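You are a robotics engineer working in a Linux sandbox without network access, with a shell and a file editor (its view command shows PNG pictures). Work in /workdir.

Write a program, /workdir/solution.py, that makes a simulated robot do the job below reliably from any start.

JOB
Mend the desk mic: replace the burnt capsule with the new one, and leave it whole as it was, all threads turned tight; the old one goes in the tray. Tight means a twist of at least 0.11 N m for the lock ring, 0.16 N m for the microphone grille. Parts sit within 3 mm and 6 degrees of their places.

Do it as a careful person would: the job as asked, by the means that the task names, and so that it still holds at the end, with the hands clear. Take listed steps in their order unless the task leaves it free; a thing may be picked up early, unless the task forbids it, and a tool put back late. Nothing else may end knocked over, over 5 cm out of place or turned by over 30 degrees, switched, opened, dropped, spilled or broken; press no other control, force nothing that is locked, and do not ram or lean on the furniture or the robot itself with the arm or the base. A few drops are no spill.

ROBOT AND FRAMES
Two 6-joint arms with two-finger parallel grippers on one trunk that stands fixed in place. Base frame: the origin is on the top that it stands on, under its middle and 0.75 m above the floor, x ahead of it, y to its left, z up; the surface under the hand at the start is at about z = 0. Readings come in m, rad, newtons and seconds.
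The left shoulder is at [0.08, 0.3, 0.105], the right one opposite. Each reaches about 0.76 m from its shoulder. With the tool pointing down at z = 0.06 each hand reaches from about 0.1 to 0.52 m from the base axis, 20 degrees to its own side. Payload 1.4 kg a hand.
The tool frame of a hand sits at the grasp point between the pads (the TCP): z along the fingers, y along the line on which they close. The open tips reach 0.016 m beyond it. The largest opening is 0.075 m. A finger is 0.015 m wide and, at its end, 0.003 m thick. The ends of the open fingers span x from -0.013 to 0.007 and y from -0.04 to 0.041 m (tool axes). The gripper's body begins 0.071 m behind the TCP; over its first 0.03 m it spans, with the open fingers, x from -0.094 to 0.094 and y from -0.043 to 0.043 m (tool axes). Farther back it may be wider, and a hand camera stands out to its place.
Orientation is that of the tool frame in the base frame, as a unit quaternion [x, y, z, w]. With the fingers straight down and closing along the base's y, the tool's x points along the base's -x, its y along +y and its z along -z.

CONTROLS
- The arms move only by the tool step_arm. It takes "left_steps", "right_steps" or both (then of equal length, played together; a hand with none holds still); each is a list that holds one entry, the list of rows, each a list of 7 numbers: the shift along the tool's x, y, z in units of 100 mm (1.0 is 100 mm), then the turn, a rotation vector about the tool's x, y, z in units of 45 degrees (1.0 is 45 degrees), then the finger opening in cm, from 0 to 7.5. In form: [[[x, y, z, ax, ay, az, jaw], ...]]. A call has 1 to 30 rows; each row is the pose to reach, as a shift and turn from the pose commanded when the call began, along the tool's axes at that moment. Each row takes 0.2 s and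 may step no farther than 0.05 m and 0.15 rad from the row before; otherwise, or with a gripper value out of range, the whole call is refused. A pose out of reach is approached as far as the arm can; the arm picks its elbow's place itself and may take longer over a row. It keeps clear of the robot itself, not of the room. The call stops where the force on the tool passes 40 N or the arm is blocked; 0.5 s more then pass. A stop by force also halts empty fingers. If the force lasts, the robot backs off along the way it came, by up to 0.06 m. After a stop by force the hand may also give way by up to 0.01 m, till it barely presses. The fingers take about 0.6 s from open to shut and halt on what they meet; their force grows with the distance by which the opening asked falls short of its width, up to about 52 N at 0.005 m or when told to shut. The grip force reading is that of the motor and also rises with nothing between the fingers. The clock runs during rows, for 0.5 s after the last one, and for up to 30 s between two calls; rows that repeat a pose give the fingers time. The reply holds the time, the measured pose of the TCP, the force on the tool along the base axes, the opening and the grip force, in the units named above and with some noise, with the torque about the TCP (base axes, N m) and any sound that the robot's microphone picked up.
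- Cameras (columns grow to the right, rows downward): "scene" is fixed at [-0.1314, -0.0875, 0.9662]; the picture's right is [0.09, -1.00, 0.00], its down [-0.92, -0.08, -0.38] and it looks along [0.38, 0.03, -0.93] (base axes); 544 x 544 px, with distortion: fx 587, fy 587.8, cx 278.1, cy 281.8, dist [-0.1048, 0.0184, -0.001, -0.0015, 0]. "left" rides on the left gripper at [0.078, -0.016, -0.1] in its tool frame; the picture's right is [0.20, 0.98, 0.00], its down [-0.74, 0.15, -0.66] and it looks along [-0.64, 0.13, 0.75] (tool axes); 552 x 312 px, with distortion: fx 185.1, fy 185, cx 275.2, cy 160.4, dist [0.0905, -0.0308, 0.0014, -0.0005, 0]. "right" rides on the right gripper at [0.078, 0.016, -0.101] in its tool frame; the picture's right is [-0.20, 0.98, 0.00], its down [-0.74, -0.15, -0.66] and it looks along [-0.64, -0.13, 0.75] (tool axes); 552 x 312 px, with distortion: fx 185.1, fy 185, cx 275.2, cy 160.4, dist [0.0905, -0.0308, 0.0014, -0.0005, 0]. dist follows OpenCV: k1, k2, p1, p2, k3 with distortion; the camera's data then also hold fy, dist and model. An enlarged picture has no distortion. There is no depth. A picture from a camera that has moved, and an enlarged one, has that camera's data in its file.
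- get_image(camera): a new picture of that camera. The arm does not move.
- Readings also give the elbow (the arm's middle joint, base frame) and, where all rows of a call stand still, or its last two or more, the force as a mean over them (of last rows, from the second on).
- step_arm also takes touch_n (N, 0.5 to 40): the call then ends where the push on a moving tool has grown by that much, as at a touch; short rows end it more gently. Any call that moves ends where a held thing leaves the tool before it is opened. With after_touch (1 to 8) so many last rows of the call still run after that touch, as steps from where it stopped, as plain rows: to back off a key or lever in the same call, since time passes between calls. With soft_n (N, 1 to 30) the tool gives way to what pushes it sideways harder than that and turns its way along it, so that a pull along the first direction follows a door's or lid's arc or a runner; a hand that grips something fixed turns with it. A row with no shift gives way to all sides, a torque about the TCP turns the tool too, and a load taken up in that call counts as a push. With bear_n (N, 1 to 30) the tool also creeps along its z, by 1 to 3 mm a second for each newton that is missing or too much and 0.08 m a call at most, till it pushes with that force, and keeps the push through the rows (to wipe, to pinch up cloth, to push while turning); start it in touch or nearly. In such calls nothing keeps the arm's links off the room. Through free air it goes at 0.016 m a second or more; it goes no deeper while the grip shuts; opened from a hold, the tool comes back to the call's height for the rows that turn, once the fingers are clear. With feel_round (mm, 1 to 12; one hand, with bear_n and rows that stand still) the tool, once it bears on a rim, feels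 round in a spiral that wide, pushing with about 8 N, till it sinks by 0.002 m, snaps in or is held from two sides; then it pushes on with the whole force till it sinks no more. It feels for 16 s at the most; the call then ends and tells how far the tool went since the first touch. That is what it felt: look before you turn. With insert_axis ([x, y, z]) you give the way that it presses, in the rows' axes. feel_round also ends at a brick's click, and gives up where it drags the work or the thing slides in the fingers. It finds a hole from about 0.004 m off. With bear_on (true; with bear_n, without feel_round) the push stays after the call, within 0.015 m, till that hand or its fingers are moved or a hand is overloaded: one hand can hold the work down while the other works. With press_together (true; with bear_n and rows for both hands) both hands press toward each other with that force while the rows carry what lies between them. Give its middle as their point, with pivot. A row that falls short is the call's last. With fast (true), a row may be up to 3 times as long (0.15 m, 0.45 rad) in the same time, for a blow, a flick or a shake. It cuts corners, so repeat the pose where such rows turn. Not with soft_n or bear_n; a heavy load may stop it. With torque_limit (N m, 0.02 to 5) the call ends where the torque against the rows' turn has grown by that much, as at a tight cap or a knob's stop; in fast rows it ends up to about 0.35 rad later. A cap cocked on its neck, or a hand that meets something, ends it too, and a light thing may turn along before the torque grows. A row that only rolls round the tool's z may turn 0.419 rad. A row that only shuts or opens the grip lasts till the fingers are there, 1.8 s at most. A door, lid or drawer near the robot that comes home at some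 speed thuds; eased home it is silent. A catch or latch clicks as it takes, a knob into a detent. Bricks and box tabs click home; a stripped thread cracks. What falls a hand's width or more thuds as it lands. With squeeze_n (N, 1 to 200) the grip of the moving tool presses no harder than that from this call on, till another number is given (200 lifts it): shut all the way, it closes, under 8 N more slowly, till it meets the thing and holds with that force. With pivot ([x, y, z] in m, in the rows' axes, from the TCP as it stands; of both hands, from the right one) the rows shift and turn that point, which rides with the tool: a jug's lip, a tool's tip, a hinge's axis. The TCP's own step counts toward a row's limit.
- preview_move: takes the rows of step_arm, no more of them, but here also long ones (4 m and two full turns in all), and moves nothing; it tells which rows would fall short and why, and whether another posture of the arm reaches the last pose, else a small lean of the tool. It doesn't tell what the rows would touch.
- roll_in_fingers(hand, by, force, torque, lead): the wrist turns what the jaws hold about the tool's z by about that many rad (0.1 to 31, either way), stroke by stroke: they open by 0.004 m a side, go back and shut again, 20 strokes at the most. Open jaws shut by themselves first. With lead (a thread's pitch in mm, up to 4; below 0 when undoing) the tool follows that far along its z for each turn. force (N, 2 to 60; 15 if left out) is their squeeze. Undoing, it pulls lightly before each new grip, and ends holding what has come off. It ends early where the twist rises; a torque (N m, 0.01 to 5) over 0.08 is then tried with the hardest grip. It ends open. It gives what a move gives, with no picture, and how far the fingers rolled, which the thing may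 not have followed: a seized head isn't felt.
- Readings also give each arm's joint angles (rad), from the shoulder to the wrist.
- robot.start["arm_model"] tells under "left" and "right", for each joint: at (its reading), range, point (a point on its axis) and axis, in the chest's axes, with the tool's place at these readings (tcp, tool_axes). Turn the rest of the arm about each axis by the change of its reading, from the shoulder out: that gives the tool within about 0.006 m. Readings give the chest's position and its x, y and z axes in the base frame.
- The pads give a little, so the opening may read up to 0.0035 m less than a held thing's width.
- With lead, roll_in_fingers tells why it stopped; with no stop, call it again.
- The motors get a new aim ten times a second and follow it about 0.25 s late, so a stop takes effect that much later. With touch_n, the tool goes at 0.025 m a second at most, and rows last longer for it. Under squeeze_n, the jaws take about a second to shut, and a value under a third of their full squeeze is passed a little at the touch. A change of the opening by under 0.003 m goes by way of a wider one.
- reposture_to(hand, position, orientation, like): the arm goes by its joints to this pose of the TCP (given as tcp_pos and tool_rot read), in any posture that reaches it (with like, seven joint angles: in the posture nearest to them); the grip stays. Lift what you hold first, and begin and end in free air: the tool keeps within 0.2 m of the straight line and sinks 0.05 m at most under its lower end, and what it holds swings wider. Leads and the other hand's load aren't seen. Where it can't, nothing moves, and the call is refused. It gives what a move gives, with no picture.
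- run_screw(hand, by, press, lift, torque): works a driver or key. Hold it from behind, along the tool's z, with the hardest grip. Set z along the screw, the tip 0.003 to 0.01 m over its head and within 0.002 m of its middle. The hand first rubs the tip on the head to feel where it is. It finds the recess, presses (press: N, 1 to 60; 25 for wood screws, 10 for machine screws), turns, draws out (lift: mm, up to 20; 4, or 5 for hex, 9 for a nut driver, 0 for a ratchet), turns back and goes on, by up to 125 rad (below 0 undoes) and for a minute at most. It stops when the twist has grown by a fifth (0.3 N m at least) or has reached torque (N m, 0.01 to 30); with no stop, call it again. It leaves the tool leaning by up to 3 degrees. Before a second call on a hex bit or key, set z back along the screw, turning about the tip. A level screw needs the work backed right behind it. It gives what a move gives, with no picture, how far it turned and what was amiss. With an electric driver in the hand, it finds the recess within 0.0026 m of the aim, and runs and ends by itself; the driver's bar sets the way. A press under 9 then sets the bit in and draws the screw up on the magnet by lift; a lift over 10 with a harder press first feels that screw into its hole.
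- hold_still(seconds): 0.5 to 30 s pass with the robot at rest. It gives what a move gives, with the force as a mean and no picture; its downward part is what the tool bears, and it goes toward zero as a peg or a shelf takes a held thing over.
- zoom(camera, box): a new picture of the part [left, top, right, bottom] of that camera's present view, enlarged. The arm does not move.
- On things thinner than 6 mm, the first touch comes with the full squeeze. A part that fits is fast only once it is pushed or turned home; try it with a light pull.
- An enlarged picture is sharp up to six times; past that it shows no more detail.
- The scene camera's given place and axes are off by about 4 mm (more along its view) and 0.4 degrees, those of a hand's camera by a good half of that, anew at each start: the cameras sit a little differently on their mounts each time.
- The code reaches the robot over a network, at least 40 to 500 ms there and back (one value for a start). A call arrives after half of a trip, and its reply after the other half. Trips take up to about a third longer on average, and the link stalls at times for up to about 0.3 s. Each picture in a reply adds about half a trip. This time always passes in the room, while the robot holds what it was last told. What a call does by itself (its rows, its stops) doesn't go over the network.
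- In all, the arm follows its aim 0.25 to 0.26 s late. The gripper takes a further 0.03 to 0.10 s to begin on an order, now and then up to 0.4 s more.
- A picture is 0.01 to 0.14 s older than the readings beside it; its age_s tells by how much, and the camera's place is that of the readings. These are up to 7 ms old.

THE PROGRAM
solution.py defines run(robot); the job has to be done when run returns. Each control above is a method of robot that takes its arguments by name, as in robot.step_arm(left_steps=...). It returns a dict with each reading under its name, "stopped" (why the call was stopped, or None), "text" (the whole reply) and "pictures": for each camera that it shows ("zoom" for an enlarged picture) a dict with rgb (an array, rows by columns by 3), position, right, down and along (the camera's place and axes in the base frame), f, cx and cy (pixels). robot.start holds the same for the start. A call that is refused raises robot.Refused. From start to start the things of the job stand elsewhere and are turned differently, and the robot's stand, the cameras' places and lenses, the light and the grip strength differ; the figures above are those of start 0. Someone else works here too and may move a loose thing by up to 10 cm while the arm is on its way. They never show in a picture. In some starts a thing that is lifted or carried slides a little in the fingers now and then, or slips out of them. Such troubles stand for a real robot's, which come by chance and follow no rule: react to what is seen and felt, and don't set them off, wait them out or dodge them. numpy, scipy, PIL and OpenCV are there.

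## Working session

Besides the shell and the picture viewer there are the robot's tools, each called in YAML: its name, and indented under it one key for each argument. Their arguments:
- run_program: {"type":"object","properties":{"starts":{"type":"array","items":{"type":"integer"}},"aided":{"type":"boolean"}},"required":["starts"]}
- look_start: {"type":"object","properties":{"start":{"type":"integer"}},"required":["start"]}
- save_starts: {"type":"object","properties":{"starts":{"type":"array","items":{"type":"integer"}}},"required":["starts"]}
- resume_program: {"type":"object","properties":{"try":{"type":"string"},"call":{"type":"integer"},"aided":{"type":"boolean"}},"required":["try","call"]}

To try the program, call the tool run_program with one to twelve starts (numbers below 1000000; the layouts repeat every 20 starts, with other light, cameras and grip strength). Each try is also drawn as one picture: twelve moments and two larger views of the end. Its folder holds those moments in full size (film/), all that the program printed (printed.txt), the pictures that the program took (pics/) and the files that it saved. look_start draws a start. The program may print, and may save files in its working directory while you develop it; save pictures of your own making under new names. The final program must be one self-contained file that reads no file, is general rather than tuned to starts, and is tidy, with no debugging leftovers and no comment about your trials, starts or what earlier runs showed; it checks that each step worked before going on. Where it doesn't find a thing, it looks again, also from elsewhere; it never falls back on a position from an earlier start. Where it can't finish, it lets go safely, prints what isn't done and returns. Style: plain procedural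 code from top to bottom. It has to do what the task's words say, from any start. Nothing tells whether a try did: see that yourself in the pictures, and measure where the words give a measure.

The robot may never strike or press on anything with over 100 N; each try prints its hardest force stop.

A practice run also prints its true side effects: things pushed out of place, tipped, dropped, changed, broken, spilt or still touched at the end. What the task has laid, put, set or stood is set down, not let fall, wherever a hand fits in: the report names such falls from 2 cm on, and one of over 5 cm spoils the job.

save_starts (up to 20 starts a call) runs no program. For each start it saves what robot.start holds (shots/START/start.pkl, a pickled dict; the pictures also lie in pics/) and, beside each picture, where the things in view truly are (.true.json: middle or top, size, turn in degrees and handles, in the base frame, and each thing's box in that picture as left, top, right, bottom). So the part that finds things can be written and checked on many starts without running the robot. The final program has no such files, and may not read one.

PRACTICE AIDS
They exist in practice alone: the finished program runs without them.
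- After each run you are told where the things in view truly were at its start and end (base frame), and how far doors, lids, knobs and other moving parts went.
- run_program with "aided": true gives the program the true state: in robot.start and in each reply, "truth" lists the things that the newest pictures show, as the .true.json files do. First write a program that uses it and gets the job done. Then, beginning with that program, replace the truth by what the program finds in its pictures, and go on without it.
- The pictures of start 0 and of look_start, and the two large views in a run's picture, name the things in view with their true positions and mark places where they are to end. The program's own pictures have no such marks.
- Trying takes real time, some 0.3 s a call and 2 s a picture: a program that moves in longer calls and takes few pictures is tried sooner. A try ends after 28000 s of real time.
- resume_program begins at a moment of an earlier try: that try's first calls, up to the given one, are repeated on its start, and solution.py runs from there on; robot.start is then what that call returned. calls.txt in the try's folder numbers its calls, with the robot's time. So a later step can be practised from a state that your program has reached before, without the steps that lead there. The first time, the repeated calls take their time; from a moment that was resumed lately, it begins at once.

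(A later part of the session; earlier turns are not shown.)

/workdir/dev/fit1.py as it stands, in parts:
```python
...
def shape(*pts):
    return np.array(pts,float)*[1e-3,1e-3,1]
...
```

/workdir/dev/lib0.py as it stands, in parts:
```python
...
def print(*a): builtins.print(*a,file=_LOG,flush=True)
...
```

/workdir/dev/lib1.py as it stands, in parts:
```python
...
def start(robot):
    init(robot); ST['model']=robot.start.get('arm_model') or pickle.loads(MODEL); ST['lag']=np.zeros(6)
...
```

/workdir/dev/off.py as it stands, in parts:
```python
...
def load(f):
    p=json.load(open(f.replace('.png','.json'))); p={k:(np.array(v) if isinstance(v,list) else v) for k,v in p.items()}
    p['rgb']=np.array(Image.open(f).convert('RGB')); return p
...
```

```bash
cd /workdir; cat src/c_see.py
```

```text
# ---------------------------------------------------------------- seeing

# Outlines of the two open fingers as the hand's camera sees them, in tool axes.
FINGERS = np.array([[(9.7, -55.4, -47.8), (7.7, -43.8, -13.4), (5.6, -40.5, 16.4),
                     (5.6, -37.3, 15.2), (-6.6, -37.7, 15.6), (-30, -35.9, -23.1)],
                    [(9.7, 58.9, -53), (7.7, 44.4, -14), (5.6, 40.2, 16.6),
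                     (5.6, 37.5, 14.9), (-6.6, 37.2, 12.6), (-30, 37.3, -24.1)]]) / 1000
AXES = ("right", "down", "along")


def project(picture, P):
    offset = P - picture["position"]
    depth = np.maximum(offset @ picture["along"], 1e-3)
    x, y = offset @ picture["right"] / depth, offset @ picture["down"] / depth
    if "dist" in picture:
        k1, k2, p1, p2, k3 = picture["dist"]
        r2 = np.minimum(x * x + y * y, 3.2)
        gain = 1 + r2 * (k1 + r2 * (k2 + r2 * k3))
        x, y = (x * gain + 2 * p1 * x * y + p2 * (r2 + 2 * x * x),
                y * gain + 2 * p2 * x * y + p1 * (r2 + 2 * y * y))
    return np.stack([picture["f"] * x + picture["cx"],
                     picture.get("fy", picture["f"]) * y + picture["cy"]], -1)


def in_frame(picture, u):
    return ((u > 3) & (u < np.array(picture["rgb"].shape[1::-1]) - 4)).all(-1)


def from_hand(picture):
    """The picture with its camera placed by the hand's pose and the measured mount."""
    p, R = pose()
    return dict(picture, position=p + R @ S["mount"]["position"], tool=(p, R),
                gap=S["reading"]["right_width"] / 2, **{k: R @ S["mount"][k] for k in AXES})


def wide_view():
    return from_hand(call("get_image", camera="right")["pictures"]["right"])


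def close_view(P, margin):
    """An enlarged picture from the hand that shows the points P with a margin (m) round them."""
    camera = from_hand(S["lens"])
    u = project(camera, P)
    reach = margin * camera["f"] / np.mean((P - camera["position"]) @ camera["along"])
    size = np.array(camera["rgb"].shape[1::-1], float)
    half = size / 2 * np.clip(((np.ptp(u, axis=0) + 2 * reach) / size).max(), 0.2, 0.99)
    middle = np.clip((u.max(0) + u.min(0)) / 2, half, size - half)
    box = [float(v) for v in np.r_[middle - half, middle + half]]
    return from_hand(call("zoom", camera="right", box=box)["pictures"]["zoom"])


def body(name, foot, axis=UP):
    return {"name": name, "foot": np.array(foot, float), "axis": np.array(axis, float)}


def radius(name):
    return SHAPE[name][:, 0].max()


def height(name):
    return SHAPE[name][-1, 1]


def circle(part, r, h, count=12):
    x = unit(np.cross(part["axis"], [0.3, 0.9, 0.1]))
    t = np.arange(count)[:, None] * 2 * np.pi / count
    y = np.cross(part["axis"], x)
    return part["foot"] + part["axis"] * h + r * (np.cos(t) * x + np.sin(t) * y)


def hull(parts):
    return np.vstack([circle(part, r, h) for part in parts for r, h, _ in SHAPE[part["name"]]])


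def outline(part, eye, step):
    """Points and tangents of the silhouette and the marked corners of a round part."""
    shape, axis = SHAPE[part["name"]], part["axis"]
    corners = shape[:, :2]
    eye_h = (eye - part["foot"]) @ axis
    towards = eye - part["foot"] - eye_h * axis
    eye_r = np.linalg.norm(towards)
    sides = np.diff(corners, axis=0)
    lengths = np.linalg.norm(sides, axis=1)
    sides /= lengths[:, None]
    rows = []
    for i, (dr, dh) in enumerate(sides):
        r, h = corners[i]
        if dh > 1e-6 and abs(cos := (dh * r - dr * (h - eye_h)) / (dh * eye_r)) < 1:
            count = max(1, int(lengths[i] / step))
            t = (np.arange(count)[:, None] + 0.5) / count * lengths[i]
            for sin in np.sqrt(1 - cos * cos) * np.array([1, -1]):
                tangent = np.array([dr * cos, dr * sin, dh])
                rows.append(np.c_[[r * cos, r * sin, h] + t * tangent, 0 * t + tangent])
        if i:
            count = int(2 * np.pi * r / step) + 1
            t = (np.arange(count) + 0.5) * 2 * np.pi / count
            cos, sin = np.cos(t), np.sin(t)
            below, above = [side[1] * (r - eye_r * cos) < side[0] * (h - eye_h)
                            for side in sides[i - 1:i + 1]]
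            convex = sides[i - 1, 0] * dh - sides[i - 1, 1] * dr > 1e-9
            shown = ((below != above) & convex) | (below & above & (shape[i, 2] > 0))
            rows.append(np.c_[r * cos, r * sin, h + 0 * t, -sin, cos, 0 * t][shown])
    rows = np.vstack(rows)
    frame = np.array([towards / eye_r, np.cross(axis, towards / eye_r), axis])
    return part["foot"] + rows[:, :3] @ frame, rows[:, 3:] @ frame


def hidden(picture, P, parts):
    """Which points lie behind one of the parts or behind the gripper."""
    rays = picture["position"] - P
    distance = np.linalg.norm(rays, axis=1)
    rays /= distance[:, None]
    steps = np.r_[0.0005:0.01:0.001, 0.01:0.15:0.002]
    Q = P[:, None] + np.minimum(steps, distance[:, None])[..., None] * rays[:, None]
    covered = np.zeros(len(P), bool)
    for part in parts:
        shape, q = SHAPE[part["name"]], Q - part["foot"]
        h = q @ part["axis"]
        r = np.sqrt(np.maximum((q * q).sum(-1) - h * h, 0))
        skin = np.interp(h, shape[:, 1] + np.arange(len(shape)) * 1e-8, shape[:, 0])
        covered |= ((r < skin - 0.0003) & (h > 0.0002) & (h < shape[-1, 1] - 0.0002)).any(1)
    if "tool" in picture:
        p, R = picture["tool"]
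        steps = np.minimum(np.arange(0.06, 0.16, 0.0015), distance[:, None])
        x, y, z = np.moveaxis((picture["position"] - steps[..., None] * rays[:, None] - p) @ R, 2, 0)
        back, out = TIP + 0.001 - z, abs(y) - picture["gap"]
        covered |= ((back > 0) & (out > 0.0006) & (x < 0.007 + 0.07 * back)
                    & (out < np.interp(back, [0, 0.031, 0.07], [0.004, 0.008, 0.023]))
                    & (x > np.interp(back, [0, 0.04, 0.088], [-0.008, -0.031, -0.094]))).any(1)
        covered |= rays @ R[:, 0] > -2.05 * (rays @ R[:, 2])
    return covered


def edge_points(picture, parts, others, step=0.0012):
    P, T = map(np.vstack, zip(*[outline(part, picture["position"], step) for part in parts]))
    seen = ~hidden(picture, P, parts + others)
    return P[seen], T[seen]


def normals(picture, P, T):
    u = project(picture, P)
    along = project(picture, P + T * 1e-4) - u
    return u, along[:, ::-1] * [1, -1] / (np.linalg.norm(along, axis=1)[:, None] + 1e-12)


def tones(picture, blur):
    """Log colours, with hue weighted over brightness so that shadows count for less."""
    logs = np.log(cv2.GaussianBlur(picture["rgb"].astype(np.float32), (0, 0), blur) + 25)
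    grey = logs.mean(2, keepdims=True)
    return 0.6 * grey + 1.5 * (logs - grey)


def sample(image, u):
    u = u.astype(np.float32)
    return cv2.remap(image, u[..., 0], u[..., 1], cv2.INTER_LINEAR, borderMode=cv2.BORDER_REPLICATE)


def nearest_edges(image, u, n, reach):
    """For each point, the distance along its normal to the likeliest edge, and that edge's weight."""
    s = np.arange(-reach - 1, reach + 1.01, 0.5)
    strip = u[:, None] + s[:, None] * n[:, None]
    values = sum(sample(image, strip + k * n[:, None, ::-1] * [1, -1]) for k in (-1.5, 0, 1.5)) / 3
    s, slope = s[2:-2], np.linalg.norm(values[:, 4:] - values[:, :-4], axis=2)
    before, at, after = slope[:, :-2], slope[:, 1:-1], slope[:, 2:]
    peaks = np.where((at >= before) & (at > after), at, 0)
    best = np.arange(len(u)), (peaks * np.exp(-0.5 * (s[1:-1] / reach) ** 2)).argmax(1)
    bend = np.minimum(before[best] - 2 * at[best] + after[best], -1e-6)
    distance = s[1:-1][best[1]] + 0.5 * np.clip(0.5 * (before[best] - after[best]) / bend, -1, 1)
    return distance, np.clip(peaks[best] / 0.25, 0, 1) ** 2


def pull_to_edges(picture, image, P, T, reach, prior, so_far, centre):
    """One robust step of the shift and turn (about centre) that lays the points on edges.
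    Also gives the share of the points that then lie on one."""
    u, n = normals(picture, P, T)
    distance, strength = nearest_edges(image, u, n, reach)
    J = np.stack([((project(picture, P + (e[:3] + np.cross(e[3:], P - centre)) * 1e-5) - u) * n)
                  .sum(1) / 1e-5 for e in np.eye(6)], 1)
    x = np.zeros(6)
    for scale in np.geomspace(reach, max(0.6, reach / 5), 6):
        weight = strength / (1 + ((distance - J @ x) / scale) ** 2) ** 2 / 8
        x = np.linalg.solve(J.T @ (J * weight[:, None]) + prior,
                            J.T @ (weight * distance) - prior @ so_far)
    return x, np.mean((abs(distance - J @ x) < 1.3) & (strength > 0.08))


def shifted(parts, shift, rotation=(0, 0, 0), centre=0):
    R = turn(rotation)
    return [body(part["name"], centre + R @ (part["foot"] - centre) + shift, R @ part["axis"])
            for part in parts]


def fit(picture, parts, others, spread, frame=np.eye(3)):
    """Moves the parts as one onto the picture's edges. spread is how far they may be off, as a
    shift and a turn along the axes of frame. Gives the parts and the share of edges found."""
    image, both = tones(picture, 0.8), np.kron(np.eye(2), frame)
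    prior, so_far = both @ np.diag(np.power(spread, -2.0)) @ both.T, np.zeros(6)
    for reach in (10, 7, 5, 3, 2, 2):
        P, T = edge_points(picture, parts, others)
        seen = in_frame(picture, project(picture, P))
        if seen.sum() < 25:
            return parts, 0.0
        centre = parts[0]["foot"]
        x, share = pull_to_edges(picture, image, P[seen], T[seen], reach, prior, so_far, centre)
        parts, so_far = shifted(parts, x[:3], x[3:], centre), so_far + x
    return parts, share


def slopes(picture, blur):
    image = tones(picture, blur)
    return [cv2.Sobel(image, -1, *order) * blur / 8 for order in ((1, 0), (0, 1))]


def edge_scores(picture, gradient, P, T, shifts):
    """How well the edge points match the picture at each of the shifts, from 0 to 1."""
    n = normals(picture, P, T)[1]
    u = project(picture, shifts[:, None] + P)
    across = sample(gradient[0], u) * n[:, :1] + sample(gradient[1], u) * n[:, 1:]
    along = sample(gradient[1], u) * n[:, :1] - sample(gradient[0], u) * n[:, 1:]
    match = np.linalg.norm(across, axis=2) - np.linalg.norm(along, axis=2)
    return (np.clip(match / 0.06, -0.5, 1) * in_frame(picture, u)).mean(1)


def grid(first, second, reach, step):
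    t = np.arange(-reach, reach + 1e-9, step)
    return (t[:, None, None] * first + t[:, None] * second).reshape(-1, 3)


def slide(picture, guesses, others, shifts, step):
    """Of several guesses at a group of parts, the one that matches best at its best shift."""
    depth = np.linalg.norm(guesses[0][0]["foot"] - picture["position"])
    gradient = slopes(picture, max(1.0, 0.6 * step * picture["f"] / depth))
    best = -1, guesses[0]
    for parts in guesses:
        P, T = edge_points(picture, parts, others, 0.003)
        if len(P) > 10:
            scores = edge_scores(picture, gradient, P, T, shifts)
            if scores.max() > best[0]:
                best = scores.max(), shifted(parts, shifts[scores.argmax()])
    return best[1]


def measure_mount():
    """Finds where the hand's camera really sits, from the open fingers in its picture."""
    P, T = [], []
    for a, b in zip(FINGERS[:, :-1].reshape(-1, 3), FINGERS[:, 1:].reshape(-1, 3)):
        count = max(2, int(np.linalg.norm(b - a) / 0.0012))
        P += [a + (b - a) * (i + 0.5) / count for i in range(count)]
        T += [unit(b - a)] * count
    P, T = np.array(P), np.array(T)
    p, R = pose()
    picture = dict(close_view(p + P @ R.T, 0.008), **S["mount"])
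    shifts = np.vstack([grid(picture["right"], picture["down"], 0.007, 0.0007) + picture["along"] * t
                        for t in np.arange(-0.009, 0.01, 0.003)])
    shift = shifts[edge_scores(picture, slopes(picture, 1.5), P, T, shifts).argmax()]
    image, prior = tones(picture, 0.8), np.diag([1e4] * 3 + [1e14] * 3)
    for reach in (6, 4, 3, 2, 2):
        x, share = pull_to_edges(picture, image, P + shift, T, reach, prior, np.zeros(6), 0)
        shift = shift + x[:3]
    if share > 0.7:
        S["mount"]["position"] = S["mount"]["position"] - shift
    return share > 0.7
```

```bash
cd /workdir; cat dev/off.py; cat dev/e12.py; cat dev/lib1.py | head -150; python3 -c "
import pickle
s=pickle.load(open('shots/0/start.pkl','rb'))
print(s.keys())
print(s['pictures']['right'].keys())
print(s['arm_model']['right'])
print(s['text'])
"
```

```text
import numpy as np, cv2, pickle, json, glob, builtins
from PIL import Image
src=open('/workdir/dev/lib0.py').read().replace("_LOG=open('log.txt','w')","").replace("def print(*a): builtins.print(*a,file=_LOG,flush=True)","")
exec(src); exec(open('/workdir/dev/fit1.py').read())
def load(f):
    p=json.load(open(f.replace('.png','.json'))); p={k:(np.array(v) if isinstance(v,list) else v) for k,v in p.items()}
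    p['rgb']=np.array(Image.open(f).convert('RGB')); return p
def tile(ims,n,out='/workdir/dev/t.png'):
    w=max(i.shape[1] for i in ims); h=max(i.shape[0] for i in ims)
    W=np.zeros((h*((len(ims)+n-1)//n),w*n,3),np.uint8)
    for k,i in enumerate(ims): W[(k//n)*h:(k//n)*h+i.shape[0],(k%n)*w:(k%n)*w+i.shape[1]]=i
    Image.fromarray(W).save(out)
def kload(run,k):
    r=pickle.load(open(glob.glob(f'/workdir/runs/{run:03d}_*')[0]+f'/k{k:02d}.pkl','rb')); pic=list(r['pictures'].values())[0]
    pic['state']=r['state']; pic['truth']=r.get('truth'); return pic
def run(robot):
    start(robot); truth()
    keep(call('zoom',camera='right',box=[170,120,400,251.4]))
    p,R=pose('left'); az=np.radians(55)
    go('left',p+[-.04,0,.035]); go('left',[.06+.27*np.cos(az),.3+.27*np.sin(az),.16],down(55),step=.03); show('left')
    m=thing('foam windscreen',robot.start); c=thing('capsule',robot.start); t=m*[1,1,0]+[0,.262,.01]
    az=lambda p:np.degrees(np.arctan2(p[1]+.3,p[0]-.06))
    move(pose(H)[0]*[1,1,0]+[0,0,.195],down(0))
    move([*m[:2],.195],down(az(m))); show(H,'mic'); r=call('get_image',camera='right'); keep(r); truth(r)
    keep(call('zoom',camera='right',box=[170,120,400,251.4]))
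    move([*c[:2],.195],down(az(c))); show(H,'cap'); r=call('get_image',camera='right'); keep(r); truth(r)
    move([*m[:2],.195],down(az(m)))
    move([t[0]-.01,t[1]-.03,.17],down(60)); show(H,'tray'); said(ST['r']); r=call('get_image',camera='right'); keep(r); truth(r)
    move([t[0]-.005,t[1]-.015,.06],down(60)); show(H,'tray'); said(ST['r']); print(joints(H)); r=call('get_image',camera='right'); keep(r); truth(r)
    r=call('get_image',camera='scene'); keep(r); truth(r)
SLACK=np.array([6,10,8,8,9,7])*1e-3
H='right'
def start(robot):
    init(robot); ST['model']=robot.start.get('arm_model') or pickle.loads(MODEL); ST['lag']=np.zeros(6)
def lean(p,R,pivot=0.):
    q=joints(H); c=p+R[:,2]*pivot
    for i in range(6):
        q=ik(H,p,R,q); over=q[3]-1.515
        if over<1e-3: break
        R=Rot.from_rotvec(-fk(H,q)[2][3:,3]*over*.9).as_matrix()@R; p=c-R[:,2]*pivot
    return p,R,q
def move(p,R=None,step=.02,astep=.12,hold=0,jaw=None,pivot=0.,contact=False,gain=1.,rows=1,**k):
    if jaw is not None: ST['jaw'][H]=jaw
    pr,Rr=pose(H); q0=joints(H); pm,Rm,_=fk(H,q0)
    R=Rr if R is None else R
    d=np.array(p)-pr; w=Rot.from_matrix(R@Rm.T).as_rotvec()
    n=int(max(1,np.ceil(np.linalg.norm(d)/step),np.ceil(np.linalg.norm(w)/astep)))
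    lag=ST['lag'].copy(); qs=[]; prev=q0; sure=np.zeros(6,bool)
    for i in range(1,n+1):
        q=lean(pm+d*i/n,Rot.from_rotvec(w*i/n).as_matrix()@Rm,pivot)[2]
        mv=abs(q-prev)>.0012
        lag=np.where(mv,np.sign(q-prev)*SLACK*gain,lag); prev=np.where(mv,q,prev); sure|=mv
        qs.append(prev+lag)
    c0=q0+ST['lag']
    if n<rows: qs=[c0+(qs[-1]-c0)*f for f in np.linspace(0,1,rows+1)[1:]**.6]
    r=jrows(H,c0,qs+[qs[-1]]*hold,**k)
    exact=qs[-1]-joints(H)
    ST['lag']=exact if contact else np.where(abs(joints(H)-q0)>.0015,np.where(sure,np.sign(lag)*SLACK*.85,lag),np.clip(exact,-SLACK*1.3,SLACK*1.3))
    if r['stopped']: ST['lag']=np.zeros(6)
    return r
def exact(p,R=None,tol=.0006,n=4,**k):
    R=pose(H)[1] if R is None else R
    for i in range(n):
        move(p,R,**(k|(dict(rows=3,gain=.75) if i else {})))
        e=np.linalg.norm(pose(H)[0]-p)
        print('    exact',i,(pose(H)[0]-p)*1000,np.degrees(Rot.from_matrix(pose(H)[1]@R.T).as_rotvec()).round(1))
        if e<tol: break
def grip(jaw,n=1,**k):
    ST['jaw'][H]=jaw
    return call('step_arm',right_steps=[[[0,0,0,0,0,0,jaw]]*n],**k)
def upright(a,yaw):
    return Rot.align_vectors([a],[[0,0,1.]])[0].as_matrix()@down(yaw)
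def hlook(bodies,margin=1.25):
    pic=cam_of(H); th=np.linspace(0,2*np.pi,12); pts=[]
    for b in bodies:
        for r,h in b['prof']: pts.append(b['o']+b['a']*h+r*np.c_[np.cos(th),np.sin(th),0*th])
    u=proj(pic,np.vstack(pts)); c=(u.max(0)+u.min(0))/2; s=(u.max(0)-u.min(0))/2*margin+4
    s=min(155,max(s[1],s[0]/1.75,26)); s=np.array([s*1.75,s]); c=np.clip(c,s,[552,312]-s)
    r=call('zoom',camera=H,box=[float(v) for v in np.r_[c-s,c+s]]); keep(r)
    pic=r['pictures']['zoom']; pic['position']=pic['position']+pose(H)[1]@ST.get('off',np.zeros(3))
    return pic
def locate(bodies,tag='',R=40):
    pic=hlook(bodies); dbg=[]
    B=shift_search(pic,bodies,R=R); B,q,rms=fit(pic,B,dbg=dbg)
    cv2.imwrite('f%02d.jpg'%ST['n'],dbg[0][...,::-1])
    print('  fit',tag,ST['n'],B[-1]['o']*1000,B[0]['a'],round(q,2),round(rms,2))
    return B
BASE=[(0,0),(46,0)]+rounded(46,12,2.5)+[(7.5,12),(7.5,23),(14,23),(22.5,30),(22.5,74),(22.4,90),(0,90)]
FOAM=[(0,0),(29,0)]+rounded(29,53,8,n=4)+[(0,53)]
GRILLE=[(0,0),(22.5,0)]+rounded(22.5,62,3,n=3)+[(0,62)]
MODEL=b'\x80\x04\x95\xad\x06\x00\x00\x00\x00\x00\x00}\x94(\x8c\x04left\x94}\x94(\x8c\x02at\x94]\x94(G?\x80r\x08[\x18T\x8bG?\xdc#9\xc0\xeb\xed\xfaG\x00\x00\x00\x00\x00\x00\x00\x00G?\xf4\xdb\x810\x16HAG?\xf6\x95L\x98_\x06\xf7G?\xf8\xfb_\x1b\xefI\xcfG?\x8a\xce\xee\x0f<\xb3\xe5e\x8c\x05range\x94]\x94(]\x94(G\xc0\x04\xaa+\x17\x04\xffCG@\x08\'\xc5\xacG\x1bHe]\x94(G\xbf\xf8\x93\x01d\x84\x0e\x17G@\x00y\xd5\xe4\xa3\x83\'e]\x94(G\x00\x00\x00\x00\x00\x00\x00\x00G\x00\x00\x00\x00\x00\x00\x00\x00e]\x94(G?\xa1\xdf\xb98\x9bR\x00G@\x08oD\x91)\x88\x90e]\x94(G\xbf\xf8\x93\x01d\x84\x0e\x17G?\xf8\x93\x01d\x84\x0e\x17e]\x94(G?\xa1\xdf\xb98\x9bR\x00G@\x08\xda\x80If{_e]\x94(G\xc0\x00y\xd5\xe4\xa3\x83\'G@\x00y\xd5\xe4\xa3\x83\'ee\x8c\x05point\x94]\x94(]\x94(G?\xae\xb8Q\xeb\x85\x1e\xb8G?\xd3333333G\xbf\xa4\xf0\xd8D\xd0\x13\xa9e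]\x94(G?\xb4z\xe1G\xae\x14{G?\xd3/\xecV\xd5\xcf\xabG\x00\x00\x00\x00\x00\x00\x00\x00e]\x94(G?\xb4z\xe1G\xae\x14{G?\xd3/\xecV\xd5\xcf\xabG\x00\x00\x00\x00\x00\x00\x00\x00e]\x94(G?\xc8\xa0\x90-\xe0\r\x1bG?\xd3!-w1\x8f\xc5G?\xce\x94Fs\x81\xd7\xdce]\x94(G?\xdcj~\xf9\xdb"\xd1G?\xd3\x00h\xdb\x8b\xacqG?\xd0bM\xd2\xf1\xa9\xfce]\x94(G?\xde\xe2\xeb\x1cC,\xa5G?\xd2\xfb~\x90\xff\x97$G?\xc7;dZ\x1c\xac\x08e]\x94(G?\xdcS\x8e\xf3Mj\x16G?\xd2\xfb~\x90\xff\x97$G?\xc2\xc7\x10\xcb)^\x9eee\x8c\x04axis\x94]\x94(]\x94(G\x00\x00\x00\x00\x00\x00\x00\x00G\x00\x00\x00\x00\x00\x00\x00\x00G\xbf\xf0\x00\x00\x00\x00\x00\x00e]\x94(G?\x80\x96\xbb\x98\xc7\xe2\x82G?\xf0\x00\x00\x00\x00\x00\x00G\x00\x00\x00\x00\x00\x00\x00\x00e]\x94(G\x00\x00\x00\x00\x00\x00\x00\x00G\x00\x00\x00\x00\x00\x00\x00\x00G\x00\x00\x00\x00\x00\x00\x00\x00e]\x94(G?\x80\x96\xbb\x98\xc7\xe2\x82G?\xf0\x00\x00\x00\x00\x00\x00G\x00\x00\x00\x00\x00\x00\x00\x00e]\x94(G?\x80\x96\xbb\x98\xc7\xe2\x82G?\xf0\x00\x00\x00\x00\x00\x00G\x00\x00\x00\x00\x00\x00\x00\x00e]\x94(G?\xef\xff.H\xe8\xa7\x1eG\xbf\x80\x96\xbb\x98\xc7\xe2\x82G\xbf\x8b\x08\x9a\x02u%Fe]\x94(G?\x8b\x08\x9a\x02u%FG?\x83\x0b\xe0\xde\xd2\x88\xceG?\xef\xff.H\xe8\xa7\x1eee\x8c\x06slides\x94]\x94(\x89\x89\x89\x89\x89\x89\x89e\x8c\x03tcp\x94]\x94(G?\xd9f\xcfA\xf2\x12\xd7G?\xd2\xe2\xeb\x1cC,\xa5G?\x90\xb0\xf2{\xb2\xfe\xc5e\x8c\ttool_axes\x94]\x94(]\x94(G\xbf\xef\xff.H\xe8\xa7\x1eG\xbft\x12\x05\xbc\x01\xa3nG?\x8b=\x07\xc8K]\xcce]\x94(G\xbftz\xe1G\xae\x14{G?\xef\xff.H\xe8\xa7\x1eG\xbf\x83\x0b\xe0\xde\xd2\x88\xcee]\x94(G\xbf\x8b\x08\x9a\x02u%FG\xbf\x83\x0b\xe0\xde\xd2\x88\xceG\xbf\xef\xff.H\xe8\xa7\x1eeeu\x8c\x05right\x94}\x94(h\x03]\x94(G?\x84\xb9\xcbhH\xbe\xb6G?\xb5[\xab!\x81Z\x08G\x00\x00\x00\x00\x00\x00\x00\x00G?\xfb\xcf\x8bX\x8e6\x8fG?\xf5Z\x07\xb3R\xa8DG?\xf9\x14e\xe8\x92%1G?\x87\x97\xcc9\xff\xd6\x0feh\x05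]\x94(]\x94(G\xc0\x04\xaa+\x17\x04\xffCG@\x08\'\xc5\xacG\x1bHe]\x94(G\xbf\xf8\x93\x01d\x84\x0e\x17G@\x00y\xd5\xe4\xa3\x83\'e]\x94(G\x00\x00\x00\x00\x00\x00\x00\x00G\x00\x00\x00\x00\x00\x00\x00\x00e]\x94(G?\xa1\xdf\xb98\x9bR\x00G@\x08oD\x91)\x88\x90e]\x94(G\xbf\xf8\x93\x01d\x84\x0e\x17G?\xf8\x93\x01d\x84\x0e\x17e]\x94(G?\xa1\xdf\xb98\x9bR\x00G@\x08\xda\x80If{_e]\x94(G\xc0\x00y\xd5\xe4\xa3\x83\'G@\x00y\xd5\xe4\xa3\x83\'eeh\x0e]\x94(]\x94(G?\xae\xb8Q\xeb\x85\x1e\xb8G\xbf\xd3333333G\xbf\xa4\xf0\xd8D\xd0\x13\xa9e]\x94(G?\xb4z\xe1G\xae\x14{G\xbf\xd3/\xecV\xd5\xcf\xabG\x00\x00\x00\x00\x00\x00\x00\x00e]\x94(G?\xb4z\xe1G\xae\x14{G\xbf\xd3/\xecV\xd5\xcf\xabG\x00\x00\x00\x00\x00\x00\x00\x00e]\x94(G?\xba\x1c\xac\x081&\xe9G\xbf\xd3,\xa5zxl"G?\xd0\xd6\xa1a\xe4\xf7fe]\x94(G?\xd6\xab6z\x0f\x90\x97G\xbf\xd3\x02\x0cI\xba^5G?\xd0\xac\x081&\xe9ye]\x94(G?\xd9 [\xc0\x1a6\xe3G\xbf\xd2\xfb~\x90\xff\x97$G?\xc7\xcb\x92:)\xc7ze]\x94(G?\xd6\x90\xff\x97$tTG\xbf\xd3\x00h\xdb\x8b\xacqG?\xc3Z\x85\x87\x93\xdd\x98eeh\x17]\x94(]\x94(G\x00\x00\x00\x00\x00\x00\x00\x00G\x00\x00\x00\x00\x00\x00\x00\x00G?\xf0\x00\x00\x00\x00\x00\x00e]\x94(G\xbf\x84\xafO\r\x84M\x01G?\xf0\x00\x00\x00\x00\x00\x00G\x00\x00\x00\x00\x00\x00\x00\x00e]\x94(G\x00\x00\x00\x00\x00\x00\x00\x00G\x00\x00\x00\x00\x00\x00\x00\x00G\x00\x00\x00\x00\x00\x00\x00\x00e]\x94(G\xbf\x84\xafO\r\x84M\x01G?\xf0\x00\x00\x00\x00\x00\x00G\x00\x00\x00\x00\x00\x00\x00\x00e]\x94(G\xbf\x84\xafO\r\x84M\x01G?\xf0\x00\x00\x00\x00\x00\x00G\x00\x00\x00\x00\x00\x00\x00\x00e]\x94(G\xbf\xef\xfe\\\x91\xd1N<G\xbf\x84\xafO\r\x84M\x01G?\x8d\xb2-\x0eV\x04\x19e]\x94(G\xbf\x8d\xb2-\x0eV\x04\x19G?j6\xe2\xeb\x1cC-G\xbf\xef\xff.H\xe8\xa7\x1eeeh ]\x94(\x89\x89\x89\x89\x89\x89\x89eh"]\x94(G?\xd3\xa0\xf9\tk\xb9\x8cG\xbf\xd2\xf87\xb4\xa23\x9cG?\x95L\x98_\x06\xf6\x94eh$]\x94(]\x94(G\xbf\xef\xff.H\xe8\xa7\x1eG?V\xf0\x06\x8d\xb8\xba\xc7G?\x8d\xb2-\x0eV\x04\x19e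]\x94(G?X\x93t\xbcj~\xfaG?\xf0\x00\x00\x00\x00\x00\x00G?j6\xe2\xeb\x1cC-e]\x94(G\xbf\x8d\xb2-\x0eV\x04\x19G?j6\xe2\xeb\x1cC-G\xbf\xef\xff.H\xe8\xa7\x1eeeuu.'

KP=np.array([80,80,80,10,10,10.])
def path(poses,press=0.,hold=0,**k):
    q0=joints(H); pr,_=pose(H); off=fk(H,q0)[0]-pr
    c0=q0+ST['lag']; qs=[]; prev=q0; lag=np.clip(ST['lag'],-SLACK,SLACK)
    for i,(p,R) in enumerate(poses):
        q=ik(H,p+off,R,prev); mv=abs(q-prev)>.0012
        lag=np.where(mv,np.sign(q-prev)*SLACK*.85,lag); prev=q
        f=press[i] if np.ndim(press) else press
        qs.append(q+lag-fk(H,q)[2][2]*f/KP)
    r=jrows(H,c0,qs+[qs[-1]]*hold,**k)
    ST['lag']=qs[-1]-joints(H)
    if r['stopped']: ST['lag']=np.zeros(6)
    return r
def at(tab,yaw,h):
    ys=sorted(tab); v=np.array([np.r_[tab[y]] for y in ys]); x=np.array([np.interp(yaw,ys,c) for c in v.T]); a=unit(x[3:])
    return x[:3]+a*(h-.1),upright(a,yaw)
def yaw_now():
    R=pose(H)[1]; return np.degrees(np.arctan2(-R[1,0],-R[0,0]))
def sweep(tab,y0,y1,h0,h1,step=7.8):
    n=int(np.ceil(abs(y1-y0)/step)); return [at(tab,y0+(y1-y0)*i/n,h0+(h1-h0)*i/n) for i in range(1,n+1)]

TAB={50: (np.array([ 0.234 , -0.0893,  0.1068]), np.array([-0.0169,  0.0353,  0.9992])), 102: (np.array([ 0.237 , -0.0888,  0.1072]), np.array([-0.0227,  0.0335,  0.9992])), 155: (np.array([ 0.237 , -0.0859,  0.1073]), np.array([-0.0238,  0.0288,  0.9993])), -2: (np.array([ 0.2328, -0.0884,  0.1041]), np.array([-0.0129,  0.0371,  0.9992])), -55: (np.array([ 0.2314, -0.0856,  0.1033]), np.array([-0.0101,  0.0358,  0.9993]))}
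def pull(f):
    z=pose(H)[0][2]; p=pose(H); path([p]*3,press=[-f/3,-f*2/3,-f],hold=1); dz=pose(H)[0][2]-z; show(H,'pull %.1f mm'%(dz*1000)); return dz
def park(xy,yaw,ztop,zlow,a=np.array([-.015,.038,1]),jaw=7.5):
    a=unit(a)
    move([*xy,ztop],upright(a,yaw)); move([*xy,zlow+.015],upright(a,yaw))
    r=move([*xy,zlow-.02],upright(a,yaw),step=.003,touch_n=4); show(H,'touch'); truth()
    grip(jaw); move(pose(H)[0]+[0,0,.07]); 

BASE=[(0,0),(46,0)]+rounded(46,12,2.5)+[(7.5,12),(7.5,23),(14,23),(22.5,30),(22.5,74),(19.6,74),(19.6,81),(15,81),(15,90),(0,90)]
BMARK=[(22.5,74),(19.6,74),(19.6,81)]
RING=[(0,0),(18,0),(18,11),(17,12),(0,12)]
LINER=[(0,0),(17.3,0)]+rounded(17.3,26,6,n=3)+[(0,26)]
dict_keys(['stopped', 'text', 'time_s', 'left_tcp_pos', 'left_tool_rot', 'left_wrist_force', 'left_torque', 'left_width', 'left_grip_force', 'left_joint angles', 'left_elbow', 'right_tcp_pos', 'right_tool_rot', 'right_wrist_force', 'right_torque', 'right_width', 'right_grip_force', 'right_joint angles', 'right_elbow', 'chest position', 'chest axes', 'pictures', 'arm_model'])
dict_keys(['position', 'right', 'down', 'along', 'f', 'cx', 'cy', 'fy', 'dist', 'model', 'age_s', 'rgb'])
{'at': [0.00925, 0.08168, 0.0, 1.74742, 1.31458, 1.55875, 0.01396], 'range': [[-2.58309, 3.01942], [-1.53589, 2.05949], [0.0, 0.0], [0.03491, 3.05433], [-1.53589, 1.53589], [0.03491, 3.10669], [-2.05949, 2.05949]], 'point': [[0.06, -0.3, -0.0409], [0.08, -0.2998, 0.0], [0.08, -0.2998, 0.0], [0.1015, -0.2996, 0.2632], [0.3537, -0.2973, 0.2586], [0.3931, -0.2969, 0.1845], [0.3535, -0.2969, 0.1493]], 'axis': [[0.0, 0.0, 1.0], [-0.0092, 1.0, 0.0], [0.0, 0.0, 0.0], [-0.0092, 1.0, 0.0], [-0.0092, 1.0, 0.0], [-1.0, -0.0092, 0.0019], [-0.002, 0.0121, -0.9999]], 'slides': [False, False, False, False, False, False, False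], 'tcp': [0.3092, -0.2951, 0.0184], 'tool_axes': [[-1.0, 0.0048, 0.0021], [0.0048, 0.9999, 0.012], [-0.002, 0.0121, -0.9999]]}
time_s: 0.0
left_tcp_pos: [0.3987, 0.2943, 0.1197]
left_tool_rot: [-0.001, 1.0, -0.007, -0.003]
left_wrist_force: [-0.6, -0.2, -0.3]
left_torque: [-0.02, -0.01, -0.05]
left_width: 0.075
left_grip_force: 0.1
left_joint angles: [0.009, 0.438, 0.0, 1.309, 1.398, 1.557, 0.012]
left_elbow: [0.1919, 0.299, 0.3441]
right_tcp_pos: [0.3091, -0.295, 0.1234]
right_tool_rot: [0.002, 1.0, 0.006, -0.001]
right_wrist_force: [-0.3, 0.6, 0.6]
right_torque: [0.0, -0.05, 0.04]
right_width: 0.075
right_grip_force: 0.1
right_joint angles: [0.009, 0.082, 0.0, 1.747, 1.314, 1.559, 0.014]
right_elbow: [0.102, -0.2999, 0.368]
chest position: [-0.0001, 0.0001, 0.1049]
chest axes: [[1.0, 0.0, 0.0], [0.0, 1.0, 0.0], [0.0, 0.0, 1.0]]
```

View /workdir/start0/pics/000_scene.png

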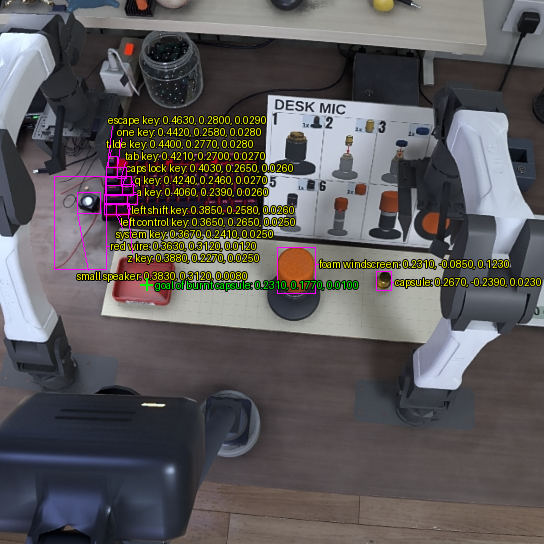

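```bash
cd /workdir; cat > dev/v1.py <<'E'
import pickle,glob,numpy as np
from PIL import Image
def tile(ims,n,out='/workdir/dev/t.png'):
    w=max(i.shape[1] for i in ims); h=max(i.shape[0] for i in ims)
    W=np.zeros((h*((len(ims)+n-1)//n),w*n,3),np.uint8)
    for k,i in enumerate(ims): W[(k//n)*h:(k//n)*h+i.shape[0],(k%n)*w:(k%n)*w+i.shape[1]]=i
    Image.fromarray(W).save(out)
ims=[]
for s in range(20):
    st=pickle.load(open(f'shots/{s}/start.pkl','rb')); ims.append(st['pictures']['scene']['rgb'][::1,::1])
import cv2
tile([cv2.resize(i,(380,380),interpolation=cv2.INTER_AREA) for i in ims],5,'dev/t.png')
ims=[]
for s in range(20):
    st=pickle.load(open(f'shots/{s}/start.pkl','rb')); ims.append(st['pictures']['right']['rgb'])
tile([cv2.resize(i,(460,260),interpolation=cv2.INTER_AREA) for i in ims],4,'dev/t2.png')
ims=[]
for d in sorted(glob.glob('runs/015_*')):
    r=pickle.load(open(d+'/k02.pkl','rb')); ims.append(r['pictures']['right']['rgb'])
tile(ims,3,'dev/t3.png')
E
python3 dev/v1.py
```

```text
(no output)
```

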